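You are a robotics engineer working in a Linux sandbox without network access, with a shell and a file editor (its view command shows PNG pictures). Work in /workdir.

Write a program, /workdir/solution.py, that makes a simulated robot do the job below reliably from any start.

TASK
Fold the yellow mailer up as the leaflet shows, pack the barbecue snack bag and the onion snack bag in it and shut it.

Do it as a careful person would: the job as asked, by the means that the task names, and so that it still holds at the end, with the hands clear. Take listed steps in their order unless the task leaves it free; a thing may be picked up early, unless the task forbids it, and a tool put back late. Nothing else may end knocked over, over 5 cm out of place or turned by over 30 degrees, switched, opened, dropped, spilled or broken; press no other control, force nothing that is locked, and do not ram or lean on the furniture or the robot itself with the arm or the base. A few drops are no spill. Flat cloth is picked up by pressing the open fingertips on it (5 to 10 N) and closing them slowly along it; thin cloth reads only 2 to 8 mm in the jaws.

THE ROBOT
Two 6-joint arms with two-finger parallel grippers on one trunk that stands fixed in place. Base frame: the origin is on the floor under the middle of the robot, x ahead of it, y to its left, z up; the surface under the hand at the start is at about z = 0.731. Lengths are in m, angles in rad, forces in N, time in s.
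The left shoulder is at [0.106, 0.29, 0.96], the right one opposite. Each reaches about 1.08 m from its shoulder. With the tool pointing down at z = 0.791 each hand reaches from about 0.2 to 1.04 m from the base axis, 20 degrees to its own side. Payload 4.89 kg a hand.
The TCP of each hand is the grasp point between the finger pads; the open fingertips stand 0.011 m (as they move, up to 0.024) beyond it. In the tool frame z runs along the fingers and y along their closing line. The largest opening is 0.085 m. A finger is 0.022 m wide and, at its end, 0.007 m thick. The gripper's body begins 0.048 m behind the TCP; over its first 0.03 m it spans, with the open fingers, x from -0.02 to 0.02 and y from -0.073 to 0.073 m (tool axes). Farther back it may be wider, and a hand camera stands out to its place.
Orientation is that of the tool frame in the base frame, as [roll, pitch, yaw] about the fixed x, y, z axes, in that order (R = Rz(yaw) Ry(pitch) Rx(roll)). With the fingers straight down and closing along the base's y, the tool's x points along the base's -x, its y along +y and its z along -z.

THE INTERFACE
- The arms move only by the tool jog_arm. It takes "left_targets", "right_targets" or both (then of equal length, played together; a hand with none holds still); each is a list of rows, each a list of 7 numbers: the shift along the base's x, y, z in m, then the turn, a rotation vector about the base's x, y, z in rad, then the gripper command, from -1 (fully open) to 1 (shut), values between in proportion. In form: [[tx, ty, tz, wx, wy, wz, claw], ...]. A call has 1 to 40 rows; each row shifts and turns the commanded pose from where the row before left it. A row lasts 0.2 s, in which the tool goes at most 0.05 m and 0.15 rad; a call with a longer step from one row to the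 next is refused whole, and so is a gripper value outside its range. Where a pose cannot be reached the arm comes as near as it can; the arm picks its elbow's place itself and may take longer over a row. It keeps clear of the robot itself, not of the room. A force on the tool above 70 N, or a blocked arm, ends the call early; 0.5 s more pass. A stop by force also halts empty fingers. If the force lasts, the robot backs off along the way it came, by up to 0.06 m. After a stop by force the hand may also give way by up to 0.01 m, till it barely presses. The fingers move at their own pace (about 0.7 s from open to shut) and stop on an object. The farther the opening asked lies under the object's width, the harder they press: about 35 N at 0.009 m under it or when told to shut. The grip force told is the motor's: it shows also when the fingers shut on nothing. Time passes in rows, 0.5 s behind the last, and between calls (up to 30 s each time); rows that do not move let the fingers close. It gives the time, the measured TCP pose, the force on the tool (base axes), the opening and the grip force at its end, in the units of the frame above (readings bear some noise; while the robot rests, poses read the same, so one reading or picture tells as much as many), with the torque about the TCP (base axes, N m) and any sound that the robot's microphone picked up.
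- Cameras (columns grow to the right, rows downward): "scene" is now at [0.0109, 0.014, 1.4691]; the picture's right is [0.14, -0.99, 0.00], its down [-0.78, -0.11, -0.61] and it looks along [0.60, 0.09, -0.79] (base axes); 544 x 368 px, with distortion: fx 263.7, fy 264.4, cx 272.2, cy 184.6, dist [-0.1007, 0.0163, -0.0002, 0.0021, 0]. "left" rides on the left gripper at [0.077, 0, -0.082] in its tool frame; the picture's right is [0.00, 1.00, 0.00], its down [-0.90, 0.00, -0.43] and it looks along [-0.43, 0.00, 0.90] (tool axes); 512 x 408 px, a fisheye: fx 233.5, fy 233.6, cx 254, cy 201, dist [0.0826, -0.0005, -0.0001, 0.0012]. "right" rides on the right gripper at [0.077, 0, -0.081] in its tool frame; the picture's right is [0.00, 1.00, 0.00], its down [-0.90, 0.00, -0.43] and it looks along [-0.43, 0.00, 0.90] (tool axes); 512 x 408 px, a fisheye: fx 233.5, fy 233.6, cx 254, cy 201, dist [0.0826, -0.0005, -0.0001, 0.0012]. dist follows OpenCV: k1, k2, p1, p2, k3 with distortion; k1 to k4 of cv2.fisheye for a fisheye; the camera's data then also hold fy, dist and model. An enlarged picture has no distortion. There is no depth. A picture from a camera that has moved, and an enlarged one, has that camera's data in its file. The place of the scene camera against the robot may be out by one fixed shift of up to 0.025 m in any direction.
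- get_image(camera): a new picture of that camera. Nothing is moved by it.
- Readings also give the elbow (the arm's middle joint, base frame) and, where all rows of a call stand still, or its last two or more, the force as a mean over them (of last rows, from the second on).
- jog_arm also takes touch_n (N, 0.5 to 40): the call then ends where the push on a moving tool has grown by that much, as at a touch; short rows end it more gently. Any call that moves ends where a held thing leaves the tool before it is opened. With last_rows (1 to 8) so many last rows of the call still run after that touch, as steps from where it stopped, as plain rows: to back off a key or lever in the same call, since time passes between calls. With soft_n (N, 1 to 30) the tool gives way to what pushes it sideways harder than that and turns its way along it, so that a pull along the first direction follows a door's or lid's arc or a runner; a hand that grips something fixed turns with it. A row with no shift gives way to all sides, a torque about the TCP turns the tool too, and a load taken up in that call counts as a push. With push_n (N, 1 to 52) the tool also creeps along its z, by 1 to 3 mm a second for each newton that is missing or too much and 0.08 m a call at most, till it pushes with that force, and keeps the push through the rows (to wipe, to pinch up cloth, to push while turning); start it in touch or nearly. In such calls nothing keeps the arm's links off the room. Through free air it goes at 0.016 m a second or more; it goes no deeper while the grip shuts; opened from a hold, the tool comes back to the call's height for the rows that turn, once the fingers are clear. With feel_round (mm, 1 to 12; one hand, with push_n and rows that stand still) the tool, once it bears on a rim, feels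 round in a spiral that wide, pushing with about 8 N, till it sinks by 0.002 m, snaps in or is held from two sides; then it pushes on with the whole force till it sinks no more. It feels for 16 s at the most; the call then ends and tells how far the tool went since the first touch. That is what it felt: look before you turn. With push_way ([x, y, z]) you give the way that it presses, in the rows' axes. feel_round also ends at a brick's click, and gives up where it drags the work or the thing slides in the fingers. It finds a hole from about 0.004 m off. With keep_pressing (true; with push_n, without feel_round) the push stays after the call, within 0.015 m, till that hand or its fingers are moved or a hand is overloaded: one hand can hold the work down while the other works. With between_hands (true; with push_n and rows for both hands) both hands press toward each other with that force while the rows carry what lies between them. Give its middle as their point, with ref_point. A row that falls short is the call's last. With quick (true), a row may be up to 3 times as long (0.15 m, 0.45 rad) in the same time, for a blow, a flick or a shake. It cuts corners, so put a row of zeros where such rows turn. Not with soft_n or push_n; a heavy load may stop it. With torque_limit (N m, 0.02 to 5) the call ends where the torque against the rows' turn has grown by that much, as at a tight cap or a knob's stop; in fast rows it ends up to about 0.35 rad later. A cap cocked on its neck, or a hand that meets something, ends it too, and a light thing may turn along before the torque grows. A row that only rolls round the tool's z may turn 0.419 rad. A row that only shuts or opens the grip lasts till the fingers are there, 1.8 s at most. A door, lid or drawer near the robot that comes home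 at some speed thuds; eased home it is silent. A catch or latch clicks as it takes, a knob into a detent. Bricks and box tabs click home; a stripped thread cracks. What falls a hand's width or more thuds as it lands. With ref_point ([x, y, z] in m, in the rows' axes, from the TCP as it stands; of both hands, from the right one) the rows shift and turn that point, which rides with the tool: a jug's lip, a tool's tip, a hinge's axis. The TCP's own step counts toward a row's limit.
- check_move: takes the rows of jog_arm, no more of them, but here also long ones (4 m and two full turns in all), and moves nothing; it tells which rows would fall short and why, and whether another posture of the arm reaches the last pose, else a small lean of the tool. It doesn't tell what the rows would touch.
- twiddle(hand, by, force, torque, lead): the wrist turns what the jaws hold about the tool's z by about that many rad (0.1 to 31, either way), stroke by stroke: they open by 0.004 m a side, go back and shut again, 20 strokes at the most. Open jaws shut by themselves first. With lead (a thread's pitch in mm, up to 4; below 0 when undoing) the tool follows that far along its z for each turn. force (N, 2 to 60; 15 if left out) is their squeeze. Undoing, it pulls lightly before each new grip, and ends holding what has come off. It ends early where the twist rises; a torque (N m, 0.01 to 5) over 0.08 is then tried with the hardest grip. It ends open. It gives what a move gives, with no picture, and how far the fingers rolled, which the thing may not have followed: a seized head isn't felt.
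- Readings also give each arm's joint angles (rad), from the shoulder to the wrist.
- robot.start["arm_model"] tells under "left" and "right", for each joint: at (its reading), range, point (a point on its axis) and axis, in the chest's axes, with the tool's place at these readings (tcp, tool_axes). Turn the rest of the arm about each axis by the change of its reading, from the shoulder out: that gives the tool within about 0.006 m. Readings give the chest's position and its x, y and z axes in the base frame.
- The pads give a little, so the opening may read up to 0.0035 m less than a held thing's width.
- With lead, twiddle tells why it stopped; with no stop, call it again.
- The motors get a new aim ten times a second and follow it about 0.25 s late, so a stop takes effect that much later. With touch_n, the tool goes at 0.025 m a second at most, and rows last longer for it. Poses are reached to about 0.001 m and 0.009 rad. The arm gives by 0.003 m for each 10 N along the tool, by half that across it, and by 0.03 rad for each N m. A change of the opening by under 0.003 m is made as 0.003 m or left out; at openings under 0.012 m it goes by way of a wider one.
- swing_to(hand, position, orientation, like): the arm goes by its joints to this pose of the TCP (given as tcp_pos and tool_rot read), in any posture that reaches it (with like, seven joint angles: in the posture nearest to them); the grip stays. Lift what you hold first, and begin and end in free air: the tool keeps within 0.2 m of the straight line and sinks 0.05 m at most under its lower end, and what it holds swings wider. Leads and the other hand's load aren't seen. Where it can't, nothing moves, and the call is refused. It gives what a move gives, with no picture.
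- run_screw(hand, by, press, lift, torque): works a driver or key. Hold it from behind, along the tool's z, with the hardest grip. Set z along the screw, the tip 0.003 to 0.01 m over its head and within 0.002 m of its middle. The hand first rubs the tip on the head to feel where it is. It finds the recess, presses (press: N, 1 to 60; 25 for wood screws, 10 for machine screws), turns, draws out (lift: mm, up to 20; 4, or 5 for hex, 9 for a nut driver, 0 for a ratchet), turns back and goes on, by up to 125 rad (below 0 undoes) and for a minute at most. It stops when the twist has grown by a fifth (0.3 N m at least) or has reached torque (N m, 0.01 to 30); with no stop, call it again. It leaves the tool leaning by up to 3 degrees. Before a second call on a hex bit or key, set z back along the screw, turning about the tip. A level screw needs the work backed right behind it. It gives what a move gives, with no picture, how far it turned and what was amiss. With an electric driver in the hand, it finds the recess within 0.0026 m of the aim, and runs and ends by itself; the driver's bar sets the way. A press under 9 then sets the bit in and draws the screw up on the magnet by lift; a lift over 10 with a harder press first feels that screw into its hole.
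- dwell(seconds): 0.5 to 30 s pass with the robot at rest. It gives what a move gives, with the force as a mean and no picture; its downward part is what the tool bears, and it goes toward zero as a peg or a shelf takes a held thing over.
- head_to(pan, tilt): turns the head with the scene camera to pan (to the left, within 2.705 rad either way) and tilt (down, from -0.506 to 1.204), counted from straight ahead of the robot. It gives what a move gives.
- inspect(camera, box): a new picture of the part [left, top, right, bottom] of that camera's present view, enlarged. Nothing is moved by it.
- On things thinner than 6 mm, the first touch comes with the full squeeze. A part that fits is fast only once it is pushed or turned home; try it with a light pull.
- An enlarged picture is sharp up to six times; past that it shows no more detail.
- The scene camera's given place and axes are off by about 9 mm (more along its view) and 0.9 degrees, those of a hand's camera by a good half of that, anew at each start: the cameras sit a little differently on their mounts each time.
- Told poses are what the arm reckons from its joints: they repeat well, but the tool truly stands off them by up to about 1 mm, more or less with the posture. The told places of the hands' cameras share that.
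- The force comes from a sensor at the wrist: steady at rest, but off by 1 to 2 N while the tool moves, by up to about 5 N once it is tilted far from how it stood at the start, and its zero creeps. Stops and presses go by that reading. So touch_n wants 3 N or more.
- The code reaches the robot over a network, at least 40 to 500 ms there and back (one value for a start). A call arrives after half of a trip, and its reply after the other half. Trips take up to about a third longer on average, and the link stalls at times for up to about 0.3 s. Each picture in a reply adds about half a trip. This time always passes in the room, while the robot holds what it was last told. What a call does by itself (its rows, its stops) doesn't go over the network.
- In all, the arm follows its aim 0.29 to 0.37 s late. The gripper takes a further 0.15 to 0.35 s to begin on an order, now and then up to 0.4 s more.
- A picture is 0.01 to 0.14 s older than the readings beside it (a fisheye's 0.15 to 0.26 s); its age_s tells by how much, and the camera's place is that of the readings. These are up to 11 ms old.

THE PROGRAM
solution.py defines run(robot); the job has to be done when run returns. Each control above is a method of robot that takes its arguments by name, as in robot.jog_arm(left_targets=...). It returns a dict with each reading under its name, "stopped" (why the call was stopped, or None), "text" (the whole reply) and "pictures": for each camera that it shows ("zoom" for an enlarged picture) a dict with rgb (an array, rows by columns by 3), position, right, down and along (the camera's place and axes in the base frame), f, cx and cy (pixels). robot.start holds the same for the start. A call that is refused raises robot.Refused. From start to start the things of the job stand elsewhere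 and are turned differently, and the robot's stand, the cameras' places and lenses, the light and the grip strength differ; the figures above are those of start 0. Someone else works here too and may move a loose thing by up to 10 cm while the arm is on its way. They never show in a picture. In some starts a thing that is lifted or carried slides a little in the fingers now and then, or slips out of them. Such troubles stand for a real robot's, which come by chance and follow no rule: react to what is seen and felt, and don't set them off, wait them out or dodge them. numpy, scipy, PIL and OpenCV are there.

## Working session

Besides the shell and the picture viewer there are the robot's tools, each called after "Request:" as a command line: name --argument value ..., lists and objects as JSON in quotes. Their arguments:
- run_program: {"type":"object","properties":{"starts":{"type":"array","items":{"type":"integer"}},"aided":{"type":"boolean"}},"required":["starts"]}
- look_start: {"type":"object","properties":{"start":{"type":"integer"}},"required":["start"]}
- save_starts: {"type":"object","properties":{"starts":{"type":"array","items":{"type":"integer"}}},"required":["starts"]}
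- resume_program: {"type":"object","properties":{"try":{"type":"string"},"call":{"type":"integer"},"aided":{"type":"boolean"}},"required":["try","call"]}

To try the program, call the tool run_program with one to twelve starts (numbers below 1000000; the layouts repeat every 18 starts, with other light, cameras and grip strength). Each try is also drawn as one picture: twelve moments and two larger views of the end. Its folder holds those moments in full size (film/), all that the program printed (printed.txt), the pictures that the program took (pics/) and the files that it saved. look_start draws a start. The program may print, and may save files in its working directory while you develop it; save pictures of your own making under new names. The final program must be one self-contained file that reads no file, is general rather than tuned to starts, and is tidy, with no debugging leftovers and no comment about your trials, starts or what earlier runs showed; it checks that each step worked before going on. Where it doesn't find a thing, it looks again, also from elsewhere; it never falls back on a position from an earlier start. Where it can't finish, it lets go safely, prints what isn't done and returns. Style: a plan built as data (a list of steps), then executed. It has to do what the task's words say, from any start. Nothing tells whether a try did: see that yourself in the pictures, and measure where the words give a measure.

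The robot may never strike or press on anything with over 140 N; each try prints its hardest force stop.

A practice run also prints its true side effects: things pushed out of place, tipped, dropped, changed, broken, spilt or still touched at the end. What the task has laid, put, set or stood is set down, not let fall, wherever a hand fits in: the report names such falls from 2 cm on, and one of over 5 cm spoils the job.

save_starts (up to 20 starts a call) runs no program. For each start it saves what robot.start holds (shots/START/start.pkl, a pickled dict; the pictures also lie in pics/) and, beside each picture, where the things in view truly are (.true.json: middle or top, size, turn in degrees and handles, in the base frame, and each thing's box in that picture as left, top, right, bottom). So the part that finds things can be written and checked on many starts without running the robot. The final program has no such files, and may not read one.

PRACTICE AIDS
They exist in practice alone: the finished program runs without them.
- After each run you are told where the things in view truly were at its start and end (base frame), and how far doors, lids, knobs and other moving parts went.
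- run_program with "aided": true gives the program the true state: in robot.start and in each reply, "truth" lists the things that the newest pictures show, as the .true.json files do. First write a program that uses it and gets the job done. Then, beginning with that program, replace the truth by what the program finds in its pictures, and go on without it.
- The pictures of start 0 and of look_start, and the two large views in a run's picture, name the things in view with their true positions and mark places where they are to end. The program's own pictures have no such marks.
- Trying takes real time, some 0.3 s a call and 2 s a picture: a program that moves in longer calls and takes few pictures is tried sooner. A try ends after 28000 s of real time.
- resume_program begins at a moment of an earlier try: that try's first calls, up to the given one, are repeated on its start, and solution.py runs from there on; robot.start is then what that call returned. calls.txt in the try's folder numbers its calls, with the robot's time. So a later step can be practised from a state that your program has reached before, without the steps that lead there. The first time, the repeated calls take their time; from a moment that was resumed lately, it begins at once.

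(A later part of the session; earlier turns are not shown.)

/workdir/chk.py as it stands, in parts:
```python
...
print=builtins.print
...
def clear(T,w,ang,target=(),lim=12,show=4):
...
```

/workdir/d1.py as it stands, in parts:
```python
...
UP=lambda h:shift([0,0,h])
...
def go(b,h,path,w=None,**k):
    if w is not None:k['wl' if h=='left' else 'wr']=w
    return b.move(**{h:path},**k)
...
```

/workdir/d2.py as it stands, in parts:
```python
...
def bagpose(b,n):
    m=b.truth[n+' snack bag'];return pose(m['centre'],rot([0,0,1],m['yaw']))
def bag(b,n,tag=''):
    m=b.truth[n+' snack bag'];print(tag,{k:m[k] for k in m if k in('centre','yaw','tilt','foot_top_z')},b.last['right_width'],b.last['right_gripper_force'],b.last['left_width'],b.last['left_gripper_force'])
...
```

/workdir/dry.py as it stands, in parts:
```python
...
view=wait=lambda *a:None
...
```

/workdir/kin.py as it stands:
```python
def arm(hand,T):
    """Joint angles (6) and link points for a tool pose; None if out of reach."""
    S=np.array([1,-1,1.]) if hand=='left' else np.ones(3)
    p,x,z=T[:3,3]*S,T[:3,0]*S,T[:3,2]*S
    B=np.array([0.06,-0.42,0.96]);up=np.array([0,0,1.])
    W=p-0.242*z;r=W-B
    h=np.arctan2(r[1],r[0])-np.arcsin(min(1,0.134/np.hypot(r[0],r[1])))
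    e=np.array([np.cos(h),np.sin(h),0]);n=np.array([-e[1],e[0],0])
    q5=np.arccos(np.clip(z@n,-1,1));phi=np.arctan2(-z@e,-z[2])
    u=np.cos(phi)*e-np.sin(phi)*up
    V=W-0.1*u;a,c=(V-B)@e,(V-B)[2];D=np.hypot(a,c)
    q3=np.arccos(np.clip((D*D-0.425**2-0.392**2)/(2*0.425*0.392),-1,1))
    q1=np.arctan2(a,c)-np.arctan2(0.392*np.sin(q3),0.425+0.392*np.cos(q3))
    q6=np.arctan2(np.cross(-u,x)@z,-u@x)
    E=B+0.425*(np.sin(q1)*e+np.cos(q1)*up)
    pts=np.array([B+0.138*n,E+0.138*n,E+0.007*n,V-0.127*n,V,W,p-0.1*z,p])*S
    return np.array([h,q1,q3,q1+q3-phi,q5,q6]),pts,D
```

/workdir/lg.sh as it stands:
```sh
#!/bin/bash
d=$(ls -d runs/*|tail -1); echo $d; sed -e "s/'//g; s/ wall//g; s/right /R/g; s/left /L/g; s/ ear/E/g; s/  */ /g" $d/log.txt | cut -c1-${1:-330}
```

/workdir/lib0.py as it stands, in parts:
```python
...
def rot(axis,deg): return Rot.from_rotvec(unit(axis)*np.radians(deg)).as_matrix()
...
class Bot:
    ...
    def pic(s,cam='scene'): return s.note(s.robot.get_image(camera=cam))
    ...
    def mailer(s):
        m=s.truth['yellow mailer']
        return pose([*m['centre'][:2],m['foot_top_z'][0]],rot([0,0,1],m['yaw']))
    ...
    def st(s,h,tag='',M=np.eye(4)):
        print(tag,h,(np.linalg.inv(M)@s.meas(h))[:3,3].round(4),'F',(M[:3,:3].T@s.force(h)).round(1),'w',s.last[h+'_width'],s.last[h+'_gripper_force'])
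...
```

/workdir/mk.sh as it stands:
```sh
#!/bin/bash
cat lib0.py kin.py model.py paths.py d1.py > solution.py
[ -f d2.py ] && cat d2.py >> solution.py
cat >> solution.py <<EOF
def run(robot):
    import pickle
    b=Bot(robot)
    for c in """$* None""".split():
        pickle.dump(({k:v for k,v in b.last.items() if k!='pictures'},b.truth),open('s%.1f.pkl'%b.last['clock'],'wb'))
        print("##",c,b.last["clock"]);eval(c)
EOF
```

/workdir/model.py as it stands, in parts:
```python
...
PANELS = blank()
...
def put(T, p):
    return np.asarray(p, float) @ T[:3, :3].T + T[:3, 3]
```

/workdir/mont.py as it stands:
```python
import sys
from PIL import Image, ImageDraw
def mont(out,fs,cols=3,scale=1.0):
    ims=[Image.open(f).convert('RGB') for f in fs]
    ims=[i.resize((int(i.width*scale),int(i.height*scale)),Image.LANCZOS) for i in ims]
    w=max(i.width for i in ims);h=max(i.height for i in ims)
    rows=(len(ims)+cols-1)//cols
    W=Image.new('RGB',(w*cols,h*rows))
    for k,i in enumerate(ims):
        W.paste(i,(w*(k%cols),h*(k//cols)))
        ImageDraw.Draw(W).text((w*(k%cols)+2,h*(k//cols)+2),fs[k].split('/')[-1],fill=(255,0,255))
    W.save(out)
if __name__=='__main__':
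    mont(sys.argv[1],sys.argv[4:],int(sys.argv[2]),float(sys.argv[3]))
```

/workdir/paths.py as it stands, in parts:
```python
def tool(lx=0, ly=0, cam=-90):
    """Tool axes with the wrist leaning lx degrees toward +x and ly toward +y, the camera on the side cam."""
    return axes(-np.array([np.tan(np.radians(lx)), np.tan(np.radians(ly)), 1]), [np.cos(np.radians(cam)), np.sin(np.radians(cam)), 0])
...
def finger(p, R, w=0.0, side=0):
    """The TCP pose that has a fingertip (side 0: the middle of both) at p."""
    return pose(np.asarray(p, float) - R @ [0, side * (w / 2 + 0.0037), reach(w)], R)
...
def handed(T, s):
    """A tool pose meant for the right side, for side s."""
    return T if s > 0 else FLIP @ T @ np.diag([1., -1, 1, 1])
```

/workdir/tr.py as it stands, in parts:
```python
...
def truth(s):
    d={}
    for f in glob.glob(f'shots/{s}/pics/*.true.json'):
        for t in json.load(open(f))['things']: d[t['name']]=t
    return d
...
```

Request:
resume_program --try "034_start13" --call 142 --aided true

```text
start 13: the program ran to its end; ended at 369 s after 31 calls; force stops 0; side effects: none; picture: runs/035_start13/film.png
truly, at the start (base frame, m): yellow mailer middle [0.649, 0.031, 0.727], turned -105.0 degrees; barbecue snack bag middle [0.675, -0.269, 0.793], turned 85.0 degrees; yellow mailer inside top [0.653, 0.03, 0.728], turned -105.0 degrees; onion snack bag middle [0.609, -0.263, 0.793], turned 85.0 degrees; bag spout middle [0.771, -0.448, 0.759], turned -96.0 degrees; yellow mailer left front ear middle [0.589, 0.158, 0.727], turned to -0.0 degrees (shut 90.0, open 0.0); yellow mailer front wall middle [0.561, 0.054, 0.727], turned to 0.0 degrees (shut 90.0, open 0.0); wooden bag holder middle [0.642, -0.266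, 0.75], turned 85.0 degrees; spacer sleeve middle [0.818, -0.523, 0.794], turned -96.0 degrees; yellow mailer left outer wall middle [0.68, 0.149, 0.727], turned to -0.0 degrees (shut 90.0, open 0.0); yellow mailer left wall top middle [0.689, 0.186, 0.727], turned to 0.0 degrees (shut 90.0, open 0.0); yellow mailer left inner wall middle [0.699, 0.222, 0.727], turned to 0.0 degrees (shut 90.0, open 0.0); yellow mailer right front ear middle [0.535, -0.051, 0.727], turned to -0.0 degrees (shut 90.0, open 0.0); yellow mailer left back ear middle [0.764, 0.113, 0.727], turned to 0.0 degrees (shut 90.0, open 0.0); yellow mailer right inner wall middle [0.599, -0.161, 0.727], turned to 0.0 degrees (shut 90.0, open 0.0); yellow mailer back wall middle [0.738, 0.008, 0.727], turned to -0.0 degrees (shut 90.0, open 0.0)
truly, at the end (base frame, m): yellow mailer middle [0.627, 0.209, 0.727], turned -96.0 degrees; barbecue snack bag middle [0.646, -0.27, 0.793], turned 71.0 degrees; yellow mailer inside top [0.631, 0.209, 0.728], turned -96.0 degrees; onion snack bag middle [0.584, -0.249, 0.793], turned 71.0 degrees; wooden bag holder middle [0.616, -0.261, 0.75], turned 71.0 degrees; yellow mailer left lid wing middle [0.695, 0.308, 0.855], turned to 0.3 degrees (shut 90.0, open 0.0); yellow mailer left wall top middle [0.636, 0.292, 0.8], turned to 89.3 degrees (shut 90.0, open 0.0); yellow mailer tuck flap middle [0.684, 0.203, 0.942], turned to -0.2 degrees (shut 90.0, open 0.0); yellow mailer left front ear middle [0.604, 0.295, 0.762], turned to 89.5 degrees (shut 90.0, open 0.0); yellow mailer left outer wall middle [0.636, 0.295, 0.764], turned to 89.6 degrees (shut 90.0, open 0.0); yellow mailer left inner wall middle [0.636, 0.29, 0.764], turned to 90.2 degrees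 (shut 90.0, open 0.0); yellow mailer lid middle [0.684, 0.203, 0.854], turned to 1.4 degrees (shut 90.0, open 0.0); yellow mailer front wall middle [0.571, 0.215, 0.763], turned to 89.1 degrees (shut 90.0, open 0.0); bag spout middle [0.771, -0.448, 0.759], turned -96.0 degrees; yellow mailer back wall middle [0.684, 0.203, 0.764], turned to 88.8 degrees (shut 90.0, open 0.0); yellow mailer right wall top middle [0.619, 0.126, 0.8], turned to 89.2 degrees (shut 90.0, open 0.0)
truly, parts that move: yellow mailer left front ear turns from 90 (shut) to 0 (open) degrees: -0 at the start, -0 to 89.5 on the way, 89.5 at the end; yellow mailer front wall turns from 90 (shut) to 0 (open) degrees: 0 at the start, 0 to 89.1 on the way, 89.1 at the end; yellow mailer left outer wall turns from 90 (shut) to 0 (open) degrees: -0 at the start, -0 to 89.6 on the way, 89.6 at the end; yellow mailer left wall top turns from 90 (shut) to 0 (open) degrees: 0 at the start, 0 to 89.3 on the way, 89.3 at the end; yellow mailer left inner wall turns from 90 (shut) to 0 (open) degrees: 0 at the start, 0 to 90.2 on the way, 90.2 at the end; yellow mailer right front ear turns from 90 (shut) to 0 (open) degrees: -0 at the start, -11.9 to 148.4 on the way, 89.5 at the end; yellow mailer left back ear turns from 90 (shut) to 0 (open) degrees: 0 at the start, 0 to 89.5 on the way, 89.5 at the end; yellow mailer right inner wall turns from 90 (shut) to 0 (open) degrees: 0 at the start, 0 to 96.8 on the way, 90.2 at the end
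```

```bash
cd /workdir && ./lg.sh 400; d=$(ls -d runs/*|tail -1); python3 mont.py pics/bagz.png 2 1 $(ls $d/pics/*zoom.png | tail -2)
```

```text
runs/035_start13
## probe(b) 319.7
{name: onion snack bag, centre: [0.58, -0.248, 0.793], size: [0.064, 0.026, 0.098], yaw: 71.0, tilt: 13, foot_top_z: [0.743, 0.844]}
0.043 {centre: [0.586, -0.251, 0.794], yaw: 71.0, tilt: 8, foot_top_z: [0.744, 0.844]} 0.0039 17.2 0.04 0.2
 R[ 0.001 -0.0002 0.0661] F [-0.3 0.1 0.2] w 0.0039 17.2
0.035 {centre: [0.586, -0.251, 0.794], yaw: 71.0, tilt: 10, foot_top_z: [0.744, 0.845]} 0.0081 20.8 0.04 0.2
 R[ 0.0012 -0.0003 0.0579] F [ 0.1 -0.1 0.8] w 0.0081 20.8
0.025 {centre: [0.585, -0.251, 0.794], yaw: 71.0, tilt: 13, foot_top_z: [0.744, 0.845]} 0.0129 20.9 0.04 0.0
 R[ 0.0013 -0.0003 0.0476] F [-0.2 0.3 0.9] w 0.0129 20.9
0.012 {centre: [0.581, -0.25, 0.793], yaw: 71.0, tilt: 7, foot_top_z: [0.743, 0.843]} 0.0165 20.4 0.04 0.1
 R[ 0.0013 -0.0002 0.036 ] F [0.2 0.5 2.2] w 0.0165 20.4
0.0 {centre: [0.58, -0.249, 0.793], yaw: 71.0, tilt: 1, foot_top_z: [0.744, 0.842]} 0.016 20.7 0.04 0.1
 R[ 0.0006 -0.0002 0.0236] F [-0.3 -0. 2.3] w 0.016 20.7
0.04 {centre: [0.584, -0.249, 0.793], yaw: 71.0, tilt: 0, foot_top_z: [0.744, 0.842]} 0.0484 7.0 0.04 0.0
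 R[ 0.001 -0.0006 0.06 ] F [-0.9 0.7 5.7] w 0.0484 7.0
0.01 {centre: [0.584, -0.249, 0.793], yaw: 71.0, tilt: 0, foot_top_z: [0.744, 0.842]} 0.0479 7.0 0.04 0.1
 R[ 0.0008 -0.0005 0.0291] F [-0.1 0.2 3.3] w 0.0479 7.0
## None 369.3
```

View /workdir/pics/bagz.png

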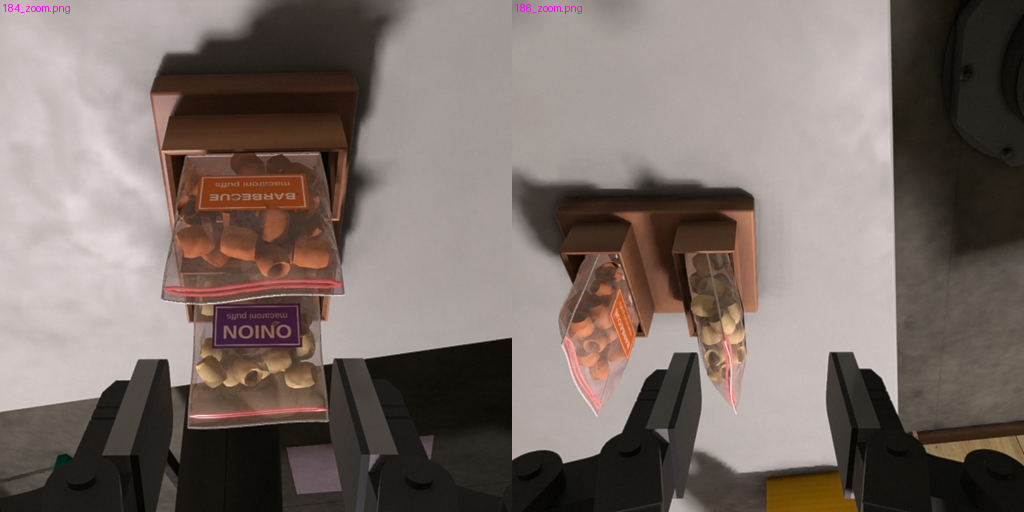

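```bash
cd /workdir && cat > g4.py <<'EOF'
exec(open('chk.py').read())
ang={n:90 for n in PANELS if n not in('lid','tuck','left wing','right wing')}
for yaw,y in((0,-0.012),(-18,0.003)):
  for x,z,l,w in((-0.02,0.1,37,0.014),(-0.02,0.048,37,0.014),(-0.018,0.044,37,0.014),(-0.018,0.044,37,0.04),(-0.018,0.042,33,0.06),(-0.018,0.04,27,0.084),(-0.01,0.1,27,0.084)):
    T=finger([x,y,z],rot([0,0,1],yaw)@tool(l,0,-90),w)
    print(yaw,x,z,l,w,clear(T,w,ang))
EOF
python3 g4.py
```

```text
0 -0.02 0.1 37 0.014 block/lid 9, block/tuck 9
0 -0.02 0.048 37 0.014 link/right inner 5, link/right top 5, link/right outer 7, block/lid 9
0 -0.018 0.044 37 0.014 link/right top 1, link/right inner 1, link/right outer 3, link/right front ear 7
0 -0.018 0.044 37 0.04 link/right inner -1, link/right top -0, link/right outer 1, link/right front ear 4
0 -0.018 0.042 33 0.06 link/right top -0, link/right inner -0, link/right outer 3, link/right front ear 5
0 -0.018 0.04 27 0.084 link/right inner 2, link/right top 2, link/right front ear 6, link/right outer 6
0 -0.01 0.1 27 0.084 block/lid 9, block/tuck 9
-18 -0.02 0.1 37 0.014 block/tuck 11
-18 -0.02 0.048 37 0.014 link/right top 6, link/right inner 6, link/right outer 7, block/lid 11
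-18 -0.018 0.044 37 0.014 link/right top 1, link/right inner 1, link/right outer 3, link/right front ear 7
-18 -0.018 0.044 37 0.04 link/right inner -1, link/right top -0, link/right outer 2, link/right front ear 6
-18 -0.018 0.042 33 0.06 link/right top 0, link/right inner 0, link/right outer 4, block/lid 8
-18 -0.018 0.04 27 0.084 link/right inner 2, link/right top 2, block/lid 4, link/right outer 6
-18 -0.01 0.1 27 0.084 block/tuck 4, block/lid 6
```

```bash
cd /workdir && cat >> d2.py <<'EOF'
def pack(b,n,yaw,y):
    h='right';b.pic();B=bagpose(b,n);M=b.mailer();R=tool(0,0,180);bag(b,n,'start')
    go(b,h,B@finger([0,0,0.1],R),0.045);go(b,h,B@finger([0,0,0.024],R,0.013),v=0.08);go(b,h,b.cmd[h],0,hold=2);bag(b,n,'gripped')
    go(b,h,UP(0.12)@b.cmd[h],v=0.1);bag(b,n,'lifted');b.st(h)
    A=lambda x,z,l,w=0.013:M@finger([x,y,z],rot([0,0,1],yaw)@tool(l,0,-90),w)
    go(b,h,[A(0.2,0.19,0),A(0.15,0.19,37),A(-0.02,0.17,37)]);view(b);bag(b,n,'over')
    go(b,h,A(-0.02,0.075,37),v=0.1);bag(b,n,'in');go(b,h,A(-0.02,0.047,37),v=0.04);bag(b,n,'down');b.st(h,'',M);view(b,0.12)
    go(b,h,b.cmd[h],0.035);bag(b,n,'open')
    ks=np.linspace((-0.02,0.047,37,0.035),(-0.02,0.042,27,0.084),8)
    go(b,h,[A(*k) for k in ks],ks[:,3]);bag(b,n,'wide');view(b,0.12)
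    go(b,h,[A(-0.01,0.12,27,0.084),A(0.2,0.19,10)]);view(b,0.12);bag(b,n,'left');print(put(np.linalg.inv(M),b.truth[n+' snack bag']['centre']))
EOF
./mk.sh 'pack(b,"onion",0,-0.012) pack(b,"barbecue",-18,0.003) park(b,"right")';python3 dry.py runs/034_start13/s319.5.pkl
```

```text
dry run done
```

Request:
resume_program --try "034_start13" --call 142 --aided true

```text
start 13: the program crashed; ended at 365 s after 32 calls; force stops 0; side effects: order barbecue is still touched; picture: runs/036_start13/film.png
truly, at the start (base frame, m): yellow mailer middle [0.649, 0.031, 0.727], turned -105.0 degrees; barbecue snack bag middle [0.675, -0.269, 0.793], turned 85.0 degrees; yellow mailer inside top [0.653, 0.03, 0.728], turned -105.0 degrees; onion snack bag middle [0.609, -0.263, 0.793], turned 85.0 degrees; bag spout middle [0.771, -0.448, 0.759], turned -96.0 degrees; yellow mailer left front ear middle [0.589, 0.158, 0.727], turned to -0.0 degrees (shut 90.0, open 0.0); yellow mailer front wall middle [0.561, 0.054, 0.727], turned to 0.0 degrees (shut 90.0, open 0.0); wooden bag holder middle [0.642, -0.266, 0.75], turned 85.0 degrees; spacer sleeve middle [0.818, -0.523, 0.794], turned -96.0 degrees; yellow mailer left outer wall middle [0.68, 0.149, 0.727], turned to -0.0 degrees (shut 90.0, open 0.0); yellow mailer left wall top middle [0.689, 0.186, 0.727], turned to 0.0 degrees (shut 90.0, open 0.0); yellow mailer left inner wall middle [0.699, 0.222, 0.727], turned to 0.0 degrees (shut 90.0, open 0.0); yellow mailer right front ear middle [0.535, -0.051, 0.727], turned to -0.0 degrees (shut 90.0, open 0.0); yellow mailer left back ear middle [0.764, 0.113, 0.727], turned to 0.0 degrees (shut 90.0, open 0.0); yellow mailer right inner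 wall middle [0.599, -0.161, 0.727], turned to 0.0 degrees (shut 90.0, open 0.0); yellow mailer back wall middle [0.738, 0.008, 0.727], turned to -0.0 degrees (shut 90.0, open 0.0)
truly, at the end (base frame, m): yellow mailer middle [0.632, 0.224, 0.727], turned -97.0 degrees; barbecue snack bag middle [0.643, 0.248, 0.779], turned -25.0 degrees; yellow mailer inside top [0.636, 0.223, 0.728], turned -97.0 degrees; onion snack bag middle [0.628, 0.251, 0.741], turned -6.0 degrees; yellow mailer front wall middle [0.576, 0.231, 0.763], turned to 89.3 degrees (shut 90.0, open 0.0); yellow mailer back wall middle [0.688, 0.217, 0.764], turned to 89.3 degrees (shut 90.0, open 0.0); yellow mailer right wall top middle [0.621, 0.141, 0.799], turned to 90.8 degrees (shut 90.0, open 0.0); yellow mailer lid middle [0.688, 0.217, 0.854], turned to 0.8 degrees (shut 90.0, open 0.0); yellow mailer right inner wall middle [0.622, 0.144, 0.764], turned to 88.6 degrees (shut 90.0, open 0.0); yellow mailer right outer wall middle [0.621, 0.138, 0.764], turned to 89.6 degrees (shut 90.0, open 0.0); yellow mailer left wall top middle [0.642, 0.307, 0.8], turned to 89.8 degrees (shut 90.0, open 0.0); yellow mailer right front ear middle [0.59, 0.145, 0.762], turned to 89.5 degrees (shut 90.0, open 0.0); yellow mailer left inner wall middle [0.642, 0.305, 0.764], turned to 90.5 degrees (shut 90.0, open 0.0); yellow mailer left outer wall middle [0.642, 0.309, 0.764], turned to 89.7 degrees (shut 90.0, open 0.0); yellow mailer left front ear middle [0.611, 0.311, 0.762], turned to 89.5 degrees (shut 90.0, open 0.0); yellow mailer right lid wing middle [0.675, 0.113, 0.855], turned to 0.5 degrees (shut 90.0, open 0.0)
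truly, parts that move: yellow mailer left front ear turns from 90 (shut) to 0 (open) degrees: -0 at the start, -0 to 89.5 on the way, 89.5 at the end; yellow mailer front wall turns from 90 (shut) to 0 (open) degrees: 0 at the start, 0 to 89.3 on the way, 89.3 at the end; yellow mailer left outer wall turns from 90 (shut) to 0 (open) degrees: -0 at the start, -0 to 89.7 on the way, 89.7 at the end; yellow mailer left wall top turns from 90 (shut) to 0 (open) degrees: 0 at the start, 0 to 89.8 on the way, 89.8 at the end; yellow mailer left inner wall turns from 90 (shut) to 0 (open) degrees: 0 at the start, 0 to 90.5 on the way, 90.5 at the end; yellow mailer right front ear turns from 90 (shut) to 0 (open) degrees: -0 at the start, -0 to 89.5 on the way, 89.5 at the end; yellow mailer left back ear turns from 90 (shut) to 0 (open) degrees: 0 at the start, 0 to 89.5 on the way, 89.5 at the end; yellow mailer right inner wall turns from 90 (shut) to 0 (open) degrees: 0 at the start, 0 to 90.2 on the way, 88.6 at the end
Traceback (most recent call last):
  File "solution.py", line 389, in run
    print("##",c,b.last["clock"]);eval(c)
                                  ~~~~^^^
  File "<string>", line 1, in <module>
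  File "solution.py", line 380, in pack
    go(b,h,b.cmd[h],0.035);bag(b,n,'open')
    ~~^^^^^^^^^^^^^^^^^^^^
  File "solution.py", line 174, in go
    return b.move(**{h:path},**k)
           ~~~~~~^^^^^^^^^^^^^^^^
  File "solution.py", line 58, in move
    if 'out of reach' in r['text']: raise RuntimeError('reach')
                                    ^^^^^^^^^^^^^^^^^^^^^^^^^^^
RuntimeError: reach
```

```bash
cd /workdir && ./lg.sh 200 | grep -v "^view"; d=$(ls -d runs/*|tail -1); python3 mont.py pics/bagz.png 4 0.6 $(ls $d/pics/*zoom.png | tail -8)
```

```text
runs/036_start13
## pack(b,"onion",0,-0.012) 319.7
start {centre: [0.58, -0.248, 0.793], yaw: 71.0, tilt: 13, foot_top_z: [0.743, 0.844]} 0.0 17.8 0.04 0.1
gripped {centre: [0.584, -0.25, 0.794], yaw: 71.0, tilt: 11, foot_top_z: [0.743, 0.844]} 0.012 20.8 0.04 0.1
lifted {centre: [0.584, -0.25, 0.914], yaw: 71.0, tilt: 11, foot_top_z: [0.864, 0.964]} 0.012 20.8 0.04 0.1
 R[ 0.5795 -0.2483 0.9618] F [-0.2 -0.2 0. ] w 0.012 20.8
over {centre: [0.619, 0.24, 0.875], yaw: -6.0, tilt: 26, foot_top_z: [0.825, 0.924]} 0.012 20.6 0.04 0.0
in {centre: [0.619, 0.24, 0.78], yaw: -6.0, tilt: 26, foot_top_z: [0.73, 0.829]} 0.012 20.8 0.04 0.0
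down {centre: [0.62, 0.25, 0.761], yaw: -6.0, tilt: 48, foot_top_z: [0.719, 0.803]} 0.0109 20.7 0.04 0.1
 R[-0.0055 -0.0115 0.0709] F [0.4 1.9 8. ] w 0.0109 20.7
open {centre: [0.62, 0.242, 0.774], yaw: -6.0, tilt: 67, foot_top_z: [0.743, 0.805]} 0.0353 0.0 0.04 0.0
wide {centre: [0.617, 0.229, 0.753], yaw: -6.0, tilt: 73, foot_top_z: [0.726, 0.779]} 0.0843 0.1 0.04 0.1
L{centre: [0.618, 0.232, 0.741], yaw: -6.0, tilt: 90, foot_top_z: [0.728, 0.754]} 0.0843 0.1 0.04 0.1
[-0.02193325 -0.01135485 0.015 ]
## pack(b,"barbecue",-18,0.003) 343.7
start {centre: [0.648, -0.27, 0.793], yaw: 71.0, tilt: 0, foot_top_z: [0.744, 0.842]} 0.0843 0.1 0.04 0.1
gripped {centre: [0.648, -0.27, 0.793], yaw: 71.0, tilt: 1, foot_top_z: [0.744, 0.842]} 0.0115 20.5 0.04 0.0
lifted {centre: [0.648, -0.27, 0.913], yaw: 71.0, tilt: 1, foot_top_z: [0.864, 0.962]} 0.0115 20.5 0.04 0.0
 R[ 0.6475 -0.2711 0.9617] F [ 0. -0.4 0.1] w 0.0115 20.5
over {centre: [0.638, 0.242, 0.877], yaw: -25.0, tilt: 38, foot_top_z: [0.83, 0.923]} 0.0115 20.2 0.04 0.1
in {centre: [0.64, 0.245, 0.786], yaw: -25.0, tilt: 47, foot_top_z: [0.743, 0.829]} 0.0112 20.8 0.04 0.1
down {centre: [0.643, 0.25, 0.769], yaw: -25.0, tilt: 58, foot_top_z: [0.731, 0.806]} 0.0143 20.6 0.04 0.0
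 R[-0.0048 -0.0008 0.0741] F [ 2.9 -0.6 12.1] w 0.0143 20.6
 > ["Rhand out of reach, approached as far as the arm can: row 1 (row 1: the arm cant take that pose from this posture; short by 0.0 m and 0.07 rad)"]
```

View /workdir/pics/bagz.png

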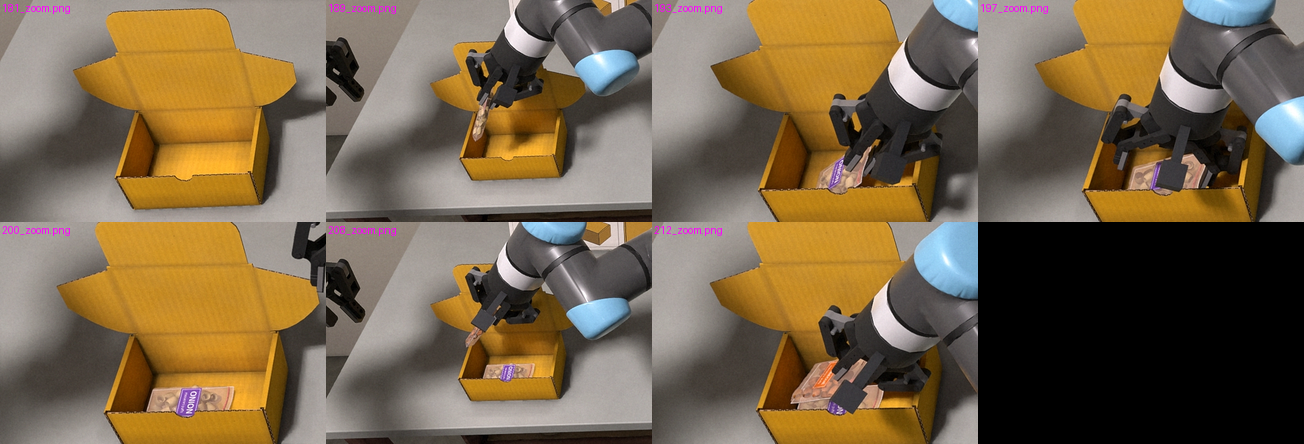

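```bash
cd /workdir && python3 - <<'EOF'
s=open('d2.py').read()
s=s[:s.index("def pack")]+'''def pack(b,n,yaw,y):
    h='right';b.pic();B=bagpose(b,n);M=b.mailer();R=tool(0,0,180);bag(b,n,'start')
    go(b,h,B@finger([0,0,0.1],R),0.045);go(b,h,B@finger([0,0,0.02],R,0.013),v=0.08);go(b,h,b.cmd[h],0,hold=2);bag(b,n,'gripped')
    go(b,h,UP(0.12)@b.cmd[h],v=0.1)
    A=lambda x,z,l,w=0.013:M@finger([x,y,z],rot([0,0,1],yaw)@tool(l,0,-90),w)
    go(b,h,[A(0.2,0.17,0),A(0.15,0.17,32),A(-0.018,0.16,32),A(-0.018,0.1,32)]);view(b);bag(b,n,'over')
    go(b,h,A(-0.018,0.048,32),v=0.025,touch_n=3);bag(b,n,'down');b.st(h,'',M);view(b,0.12)
    z=put(np.linalg.inv(M)@b.cmd[h],[0,0,0.024])[2];print(z)
    ks=np.linspace((-0.018,z,32,0.016),(-0.018,max(0.044,z-0.012),27,0.084),14)
    go(b,h,[A(*k) for k in ks],ks[:,3]);bag(b,n,'wide');b.st(h,'',M);view(b,0.12)
    go(b,h,[A(-0.01,0.12,27,0.084),A(0.2,0.19,10)],v=0.1);view(b,0.12);bag(b,n,'left');print(put(np.linalg.inv(M),b.truth[n+' snack bag']['centre']))
'''
open('d2.py','w').write(s)
EOF
./mk.sh 'pack(b,"onion",0,-0.012) pack(b,"barbecue",-15,0.003) park(b,"right")'
```

```text
(no output)
```

Request:
resume_program --try "034_start13" --call 142 --aided true

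```text
start 13: the program ran to its end; ended at 370 s after 35 calls; force stops 0; side effects: none; picture: runs/037_start13/film.png
truly, at the start (base frame, m): yellow mailer middle [0.649, 0.031, 0.727], turned -105.0 degrees; barbecue snack bag middle [0.675, -0.269, 0.793], turned 85.0 degrees; yellow mailer inside top [0.653, 0.03, 0.728], turned -105.0 degrees; onion snack bag middle [0.609, -0.263, 0.793], turned 85.0 degrees; bag spout middle [0.771, -0.448, 0.759], turned -96.0 degrees; yellow mailer left front ear middle [0.589, 0.158, 0.727], turned to -0.0 degrees (shut 90.0, open 0.0); yellow mailer front wall middle [0.561, 0.054, 0.727], turned to 0.0 degrees (shut 90.0, open 0.0); wooden bag holder middle [0.642, -0.266, 0.75], turned 85.0 degrees; spacer sleeve middle [0.818, -0.523, 0.794], turned -96.0 degrees; yellow mailer left outer wall middle [0.68, 0.149, 0.727], turned to -0.0 degrees (shut 90.0, open 0.0); yellow mailer left wall top middle [0.689, 0.186, 0.727], turned to 0.0 degrees (shut 90.0, open 0.0); yellow mailer left inner wall middle [0.699, 0.222, 0.727], turned to 0.0 degrees (shut 90.0, open 0.0); yellow mailer right front ear middle [0.535, -0.051, 0.727], turned to -0.0 degrees (shut 90.0, open 0.0); yellow mailer left back ear middle [0.764, 0.113, 0.727], turned to 0.0 degrees (shut 90.0, open 0.0); yellow mailer right inner wall middle [0.599, -0.161, 0.727], turned to 0.0 degrees (shut 90.0, open 0.0); yellow mailer back wall middle [0.738, 0.008, 0.727], turned to -0.0 degrees (shut 90.0, open 0.0)
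truly, at the end (base frame, m): yellow mailer middle [0.627, 0.21, 0.727], turned -96.0 degrees; barbecue snack bag middle [0.648, 0.243, 0.763], turned -7.0 degrees; yellow mailer inside top [0.631, 0.209, 0.728], turned -96.0 degrees; onion snack bag middle [0.611, 0.199, 0.741], turned -15.0 degrees; yellow mailer left lid wing middle [0.694, 0.308, 0.855], turned to 0.3 degrees (shut 90.0, open 0.0); yellow mailer left wall top middle [0.636, 0.293, 0.8], turned to 89.3 degrees (shut 90.0, open 0.0); yellow mailer tuck flap middle [0.683, 0.204, 0.942], turned to -0.2 degrees (shut 90.0, open 0.0); yellow mailer left front ear middle [0.605, 0.296, 0.762], turned to 89.5 degrees (shut 90.0, open 0.0); yellow mailer left outer wall middle [0.636, 0.295, 0.764], turned to 89.6 degrees (shut 90.0, open 0.0); yellow mailer left inner wall middle [0.636, 0.29, 0.764], turned to 90.2 degrees (shut 90.0, open 0.0); yellow mailer lid middle [0.684, 0.204, 0.854], turned to 1.4 degrees (shut 90.0, open 0.0); wooden bag holder middle [0.617, -0.261, 0.75], turned 71.0 degrees; yellow mailer front wall middle [0.571, 0.215, 0.763], turned to 89.2 degrees (shut 90.0, open 0.0); yellow mailer back wall middle [0.684, 0.204, 0.764], turned to 89.1 degrees (shut 90.0, open 0.0); yellow mailer right wall top middle [0.619, 0.126, 0.8], turned to 89.2 degrees (shut 90.0, open 0.0); yellow mailer right lid wing middle [0.673, 0.1, 0.855], turned to 0.5 degrees (shut 90.0, open 0.0)
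truly, parts that move: yellow mailer left front ear turns from 90 (shut) to 0 (open) degrees: -0 at the start, -0 to 89.5 on the way, 89.5 at the end; yellow mailer front wall turns from 90 (shut) to 0 (open) degrees: 0 at the start, 0 to 89.2 on the way, 89.2 at the end; yellow mailer left outer wall turns from 90 (shut) to 0 (open) degrees: -0 at the start, -0 to 89.6 on the way, 89.6 at the end; yellow mailer left wall top turns from 90 (shut) to 0 (open) degrees: 0 at the start, 0 to 89.3 on the way, 89.3 at the end; yellow mailer left inner wall turns from 90 (shut) to 0 (open) degrees: 0 at the start, 0 to 90.2 on the way, 90.2 at the end; yellow mailer right front ear turns from 90 (shut) to 0 (open) degrees: -0 at the start, -0 to 89.5 on the way, 89.5 at the end; yellow mailer left back ear turns from 90 (shut) to 0 (open) degrees: 0 at the start, 0 to 89.5 on the way, 89.5 at the end; yellow mailer right inner wall turns from 90 (shut) to 0 (open) degrees: 0 at the start, 0 to 90.2 on the way, 90.2 at the end
```

```bash
cd /workdir && ./lg.sh 200 | grep -v "^view"; d=$(ls -d runs/*|tail -1); python3 mont.py pics/bagz.png 4 0.6 $(ls $d/pics/*zoom.png | tail -8)
```

```text
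runs/037_start13
## pack(b,"onion",0,-0.012) 319.7
start {centre: [0.58, -0.248, 0.793], yaw: 71.0, tilt: 13, foot_top_z: [0.743, 0.844]} 0.0 17.8 0.04 0.1
gripped {centre: [0.583, -0.249, 0.793], yaw: 71.0, tilt: 8, foot_top_z: [0.743, 0.843]} 0.0137 20.8 0.04 0.1
over {centre: [0.618, 0.236, 0.808], yaw: -6.0, tilt: 24, foot_top_z: [0.758, 0.858]} 0.0137 20.6 0.04 0.0
down {centre: [0.618, 0.236, 0.774], yaw: -6.0, tilt: 24, foot_top_z: [0.724, 0.824]} 0.0137 20.8 0.04 0.0
 R[-0.0054 -0.012 0.0875] F [ 0.7 0.6 -0.3] w 0.0137 20.8
0.06710997984685436
wide {centre: [0.616, 0.22, 0.76], yaw: -6.0, tilt: 59, foot_top_z: [0.724, 0.796]} 0.0843 0.0 0.04 0.1
 R[-0.0123 -0.0122 0.0644] F [0.3 0.5 0.5] w 0.0843 0.0
L{centre: [0.616, 0.22, 0.741], yaw: -6.0, tilt: 90, foot_top_z: [0.728, 0.754]} 0.0843 0.0 0.04 0.0
[-0.00978993 -0.01208955 0.015 ]
## pack(b,"barbecue",-15,0.003) 343.9
start {centre: [0.648, -0.27, 0.793], yaw: 71.0, tilt: 0, foot_top_z: [0.744, 0.842]} 0.0843 0.0 0.04 0.0
gripped {centre: [0.648, -0.271, 0.793], yaw: 71.0, tilt: 1, foot_top_z: [0.744, 0.842]} 0.0137 20.3 0.04 0.0
over {centre: [0.636, 0.238, 0.809], yaw: -21.0, tilt: 32, foot_top_z: [0.761, 0.858]} 0.0137 20.6 0.04 0.1
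down {centre: [0.637, 0.239, 0.794], yaw: -21.0, tilt: 37, foot_top_z: [0.747, 0.841]} 0.0137 20.8 0.04 0.1
 R[-0.0059 -0. 0.1048] F [ 0.6 0.2 -0.6] w 0.0137 20.8
0.08449903860535869
wide {centre: [0.648, 0.243, 0.763], yaw: -7.0, tilt: 58, foot_top_z: [0.724, 0.802]} 0.084 0.1 0.04 0.0
 R[-0.0125 0.002 0.083 ] F [0.1 0. 0.2] w 0.084 0.1
L{centre: [0.648, 0.243, 0.763], yaw: -7.0, tilt: 58, foot_top_z: [0.724, 0.802]} 0.084 0.1 0.04 0.2
[-0.03501432 0.01743552 0.037 ]
## park(b,"right") 367.9
## None 370.4
```

View /workdir/pics/bagz.png

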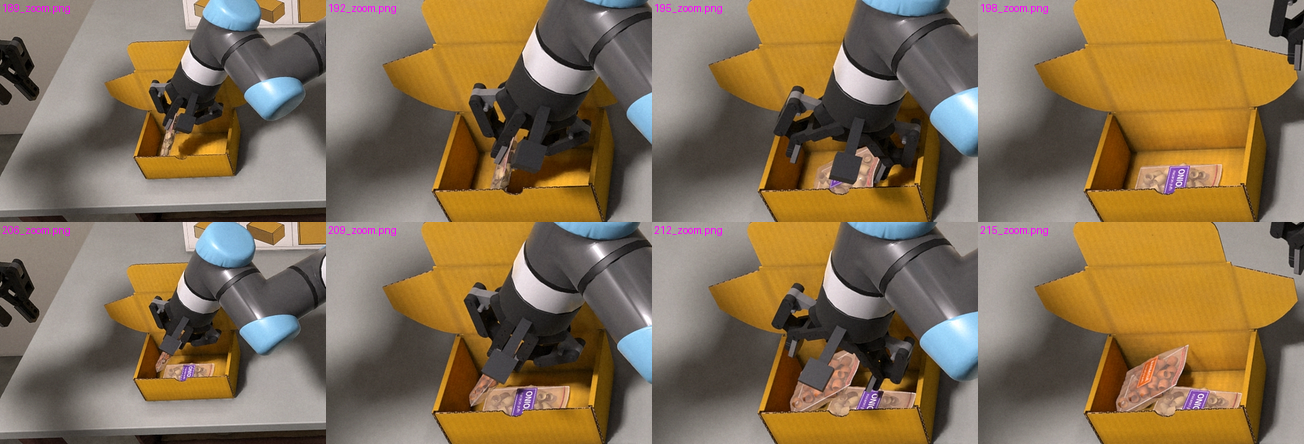

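```bash
cd /workdir && python3 - <<'EOF'
s=open('d2.py').read()
s=s[:s.index("def pack")]+'''def pack(b,n,s):
    h='right';b.pic();B=bagpose(b,n);M=b.mailer();R=tool(0,0,180);bag(b,n,'start')
    go(b,h,B@finger([0,0,0.1],R),0.045);go(b,h,B@finger([0,0,0.018],R,0.013),v=0.08);go(b,h,b.cmd[h],0,hold=2);bag(b,n,'gripped')
    go(b,h,UP(0.12)@b.cmd[h],v=0.1)
    A=lambda x,z,l,w=0.013,y=-0.006:M@handed(finger([x,y,z],rot([0,0,1],-8)@tool(l,0,-90),w),s)
    go(b,h,[A(s*0.2,0.17,0,y=-0.03),A(-0.024,0.16,30,y=-0.02),A(-0.024,0.085,30)]);view(b);bag(b,n,'over')
    go(b,h,A(-0.024,0.048,30),v=0.025,touch_n=3);bag(b,n,'down');b.st(h,'',M);view(b,0.12)
    z=put(np.linalg.inv(M)@b.cmd[h],[0,0,0.024])[2];print(z)
    ks=np.linspace((-0.024,z,30,0.018),(-0.02,0.044 if s<0 else 0.05,27,0.084),14)
    go(b,h,[A(*k) for k in ks],ks[:,3]);bag(b,n,'wide');b.st(h,'',M);view(b,0.12)
    go(b,h,[A(-0.012,0.07,22,0.084),A(-0.012,0.13,20,0.084,-0.015),A(s*0.2,0.19,0,y=-0.04)],v=0.1);view(b,0.12);bag(b,n,'left');print([put(np.linalg.inv(M),b.truth[n+' snack bag']['centre']).round(3) for n in('onion','barbecue')])
'''
open('d2.py','w').write(s)
EOF
./mk.sh 'pack(b,"onion",-1) pack(b,"barbecue",1) park(b,"right")';python3 dry.py runs/034_start13/s319.5.pkl
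```

```text
[('pack', 378), ('go', 174)] right (array([0.78, 1.43, 0.  , 1.05, 1.95, 0.82]), np.float64(0.829))
[('pack', 379), ('go', 174)] right (array([0.78, 1.47, 0.  , 1.1 , 1.95, 0.82]), np.float64(0.824))
[('pack', 382), ('go', 174)] right (array([0.77, 1.4 , 0.18, 1.24, 1.92, 0.8 ]), np.float64(0.814))
dry run done
```

```bash
cd /workdir && python3 - <<'EOF'
s=open('d2.py').read()
s=s[:s.index("def pack")]+'''def pack(b,n,s):
    h='right';b.pic();B=bagpose(b,n);M=b.mailer();R=tool(0,0,180);bag(b,n,'start')
    go(b,h,B@finger([0,0,0.1],R),0.045);go(b,h,B@finger([0,0,0.014],R,0.013),v=0.08);go(b,h,b.cmd[h],0,hold=2);bag(b,n,'gripped')
    go(b,h,UP(0.12)@b.cmd[h],v=0.1)
    A=lambda x,z,w=0.015,y=-0.007:M@finger([s*x,y,z],tool(0,-3,-90),w)
    go(b,h,[A(s*0.2,0.17,y=-0.03),A(0.056,0.16,y=-0.02),A(0.056,0.085)]);view(b);bag(b,n,'over')
    go(b,h,A(0.056,0.055),v=0.025,touch_n=3);bag(b,n,'down');b.st(h,'',M)
    z=put(np.linalg.inv(M)@b.cmd[h],[0,0,0.024])[2];print(z);low=0.036 if s>0 else 0.044
    ks=np.linspace((0.056,z,0.02),(0.02,0.052,0.07),12)
    go(b,h,[A(*k) for k in ks],ks[:,2]);bag(b,n,'wide');b.st(h,'',M);view(b,0.12)
    go(b,h,[A(0.012,low,0.07),A(-0.008,low,0.07)],v=0.03);bag(b,n,'swept');b.st(h,'',M);view(b,0.12)
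    go(b,h,[A(-0.008,0.12,0.07,-0.015),A(s*0.2,0.19,0.07,y=-0.04)],v=0.1);view(b,0.12);bag(b,n,'left');print([put(np.linalg.inv(M),b.truth[n+' snack bag']['centre']).round(3) for n in('onion','barbecue')])
'''
open('d2.py','w').write(s)
EOF
./mk.sh 'pack(b,"onion",1) pack(b,"barbecue",-1) park(b,"right")';python3 dry.py runs/034_start13/s319.5.pkl
```

```text
dry run done
```

Request:
resume_program --try "034_start13" --call 142 --aided true

```text
start 13: the program ran to its end; ended at 372 s after 37 calls; force stops 0; side effects: none; picture: runs/038_start13/film.png
truly, at the start (base frame, m): yellow mailer middle [0.649, 0.031, 0.727], turned -105.0 degrees; barbecue snack bag middle [0.675, -0.269, 0.793], turned 85.0 degrees; yellow mailer inside top [0.653, 0.03, 0.728], turned -105.0 degrees; onion snack bag middle [0.609, -0.263, 0.793], turned 85.0 degrees; bag spout middle [0.771, -0.448, 0.759], turned -96.0 degrees; yellow mailer left front ear middle [0.589, 0.158, 0.727], turned to -0.0 degrees (shut 90.0, open 0.0); yellow mailer front wall middle [0.561, 0.054, 0.727], turned to 0.0 degrees (shut 90.0, open 0.0); wooden bag holder middle [0.642, -0.266, 0.75], turned 85.0 degrees; spacer sleeve middle [0.818, -0.523, 0.794], turned -96.0 degrees; yellow mailer left outer wall middle [0.68, 0.149, 0.727], turned to -0.0 degrees (shut 90.0, open 0.0); yellow mailer left wall top middle [0.689, 0.186, 0.727], turned to 0.0 degrees (shut 90.0, open 0.0); yellow mailer left inner wall middle [0.699, 0.222, 0.727], turned to 0.0 degrees (shut 90.0, open 0.0); yellow mailer right front ear middle [0.535, -0.051, 0.727], turned to -0.0 degrees (shut 90.0, open 0.0); yellow mailer left back ear middle [0.764, 0.113, 0.727], turned to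 0.0 degrees (shut 90.0, open 0.0); yellow mailer right inner wall middle [0.599, -0.161, 0.727], turned to 0.0 degrees (shut 90.0, open 0.0); yellow mailer back wall middle [0.738, 0.008, 0.727], turned to -0.0 degrees (shut 90.0, open 0.0)
truly, at the end (base frame, m): yellow mailer middle [0.627, 0.208, 0.727], turned -96.0 degrees; barbecue snack bag middle [0.624, 0.239, 0.755], turned -6.0 degrees; yellow mailer inside top [0.631, 0.208, 0.728], turned -96.0 degrees; onion snack bag middle [0.62, 0.187, 0.741], turned -6.0 degrees; yellow mailer left lid wing middle [0.693, 0.307, 0.855], turned to 0.3 degrees (shut 90.0, open 0.0); yellow mailer left wall top middle [0.635, 0.292, 0.8], turned to 89.3 degrees (shut 90.0, open 0.0); yellow mailer tuck flap middle [0.683, 0.203, 0.942], turned to -0.2 degrees (shut 90.0, open 0.0); yellow mailer left front ear middle [0.604, 0.294, 0.762], turned to 89.5 degrees (shut 90.0, open 0.0); yellow mailer left outer wall middle [0.635, 0.294, 0.764], turned to 89.6 degrees (shut 90.0, open 0.0); yellow mailer left inner wall middle [0.635, 0.289, 0.764], turned to 90.2 degrees (shut 90.0, open 0.0); yellow mailer lid middle [0.683, 0.203, 0.854], turned to 1.4 degrees (shut 90.0, open 0.0); yellow mailer left back ear middle [0.667, 0.288, 0.762], turned to 89.5 degrees (shut 90.0, open 0.0); wooden bag holder middle [0.617, -0.261, 0.75], turned 71.0 degrees; yellow mailer front wall middle [0.571, 0.214, 0.763], turned to 89.3 degrees (shut 90.0, open 0.0); yellow mailer back wall middle [0.683, 0.203, 0.764], turned to 89.2 degrees (shut 90.0, open 0.0); yellow mailer right wall top middle [0.619, 0.125, 0.8], turned to 89.2 degrees (shut 90.0, open 0.0)
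truly, parts that move: yellow mailer left front ear turns from 90 (shut) to 0 (open) degrees: -0 at the start, -0 to 89.5 on the way, 89.5 at the end; yellow mailer front wall turns from 90 (shut) to 0 (open) degrees: 0 at the start, 0 to 89.3 on the way, 89.3 at the end; yellow mailer left outer wall turns from 90 (shut) to 0 (open) degrees: -0 at the start, -0 to 89.6 on the way, 89.6 at the end; yellow mailer left wall top turns from 90 (shut) to 0 (open) degrees: 0 at the start, 0 to 89.3 on the way, 89.3 at the end; yellow mailer left inner wall turns from 90 (shut) to 0 (open) degrees: 0 at the start, 0 to 90.2 on the way, 90.2 at the end; yellow mailer right front ear turns from 90 (shut) to 0 (open) degrees: -0 at the start, -0 to 89.5 on the way, 89.5 at the end; yellow mailer left back ear turns from 90 (shut) to 0 (open) degrees: 0 at the start, 0 to 89.5 on the way, 89.5 at the end; yellow mailer right inner wall turns from 90 (shut) to 0 (open) degrees: 0 at the start, 0 to 90.2 on the way, 90.2 at the end
```

```bash
cd /workdir && ./lg.sh 200 | grep -v "^view"; d=$(ls -d runs/*|tail -1); python3 mont.py pics/bagz.png 4 0.6 $(ls $d/pics/*zoom.png | tail -8)
```

```text
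runs/038_start13
## pack(b,"onion",1) 319.7
start {centre: [0.58, -0.248, 0.793], yaw: 71.0, tilt: 13, foot_top_z: [0.743, 0.844]} 0.0 17.8 0.04 0.1
gripped {centre: [0.582, -0.249, 0.793], yaw: 71.0, tilt: 9, foot_top_z: [0.743, 0.844]} 0.016 20.8 0.04 0.1
over {centre: [0.614, 0.15, 0.797], yaw: -6.0, tilt: 9, foot_top_z: [0.746, 0.849]} 0.016 20.8 0.04 0.0
down {centre: [0.614, 0.15, 0.779], yaw: -6.0, tilt: 9, foot_top_z: [0.727, 0.83]} 0.016 21.3 0.04 0.1
 R[ 0.057 -0.0087 0.0908] F [0.1 0.4 1.3] w 0.016 21.3
0.06683513815775309
wide {centre: [0.62, 0.183, 0.761], yaw: -6.0, tilt: 58, foot_top_z: [0.724, 0.797]} 0.0708 0.0 0.04 0.0
 R[ 0.0196 -0.0078 0.0679] F [0.5 0.2 0.4] w 0.0708 0.0
swept {centre: [0.621, 0.191, 0.741], yaw: -6.0, tilt: 90, foot_top_z: [0.728, 0.754]} 0.0708 0.0 0.04 0.1
 R[-0.0085 -0.007 0.0516] F [ 0.6 -0.1 0.2] w 0.0708 0.0
L{centre: [0.621, 0.191, 0.741], yaw: -6.0, tilt: 90, foot_top_z: [0.728, 0.754]} 0.0708 0.1 0.04 0.1
[array([ 0.019, -0.004, 0.015]), array([0.474, 0.071, 0.067])]
## pack(b,"barbecue",-1) 344.5
start {centre: [0.648, -0.27, 0.793], yaw: 71.0, tilt: 0, foot_top_z: [0.744, 0.842]} 0.0708 0.1 0.04 0.1
gripped {centre: [0.649, -0.27, 0.793], yaw: 71.0, tilt: 0, foot_top_z: [0.744, 0.842]} 0.016 20.8 0.04 0.0
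over {centre: [0.626, 0.264, 0.792], yaw: -6.0, tilt: 3, foot_top_z: [0.742, 0.843]} 0.0143 20.9 0.04 0.0
down {centre: [0.626, 0.265, 0.779], yaw: -6.0, tilt: 3, foot_top_z: [0.728, 0.829]} 0.0143 21.1 0.04 0.0
 R[-0.0573 -0.0076 0.095 ] F [0.5 0.1 0.9] w 0.0143 21.1
0.07103244489820495
wide {centre: [0.624, 0.234, 0.761], yaw: -6.0, tilt: 58, foot_top_z: [0.724, 0.797]} 0.0703 0.1 0.04 0.1
 R[-0.0193 -0.008 0.068 ] F [ 0.3 -0.1 0.3] w 0.0703 0.1
swept {centre: [0.624, 0.239, 0.754], yaw: -6.0, tilt: 70, foot_top_z: [0.726, 0.783]} 0.0703 0.1 0.04 0.0
 R[ 0.0096 -0.0077 0.0596] F [0.3 0. 0.1] w 0.0703 0.1
L{centre: [0.624, 0.239, 0.755], yaw: -6.0, tilt: 70, foot_top_z: [0.726, 0.784]} 0.0703 0.0 0.04 0.1
[array([ 0.022, -0.005, 0.015]), array([-0.031, -0.006, 0.029])]
## park(b,"right") 369.4
## None 372.0
```

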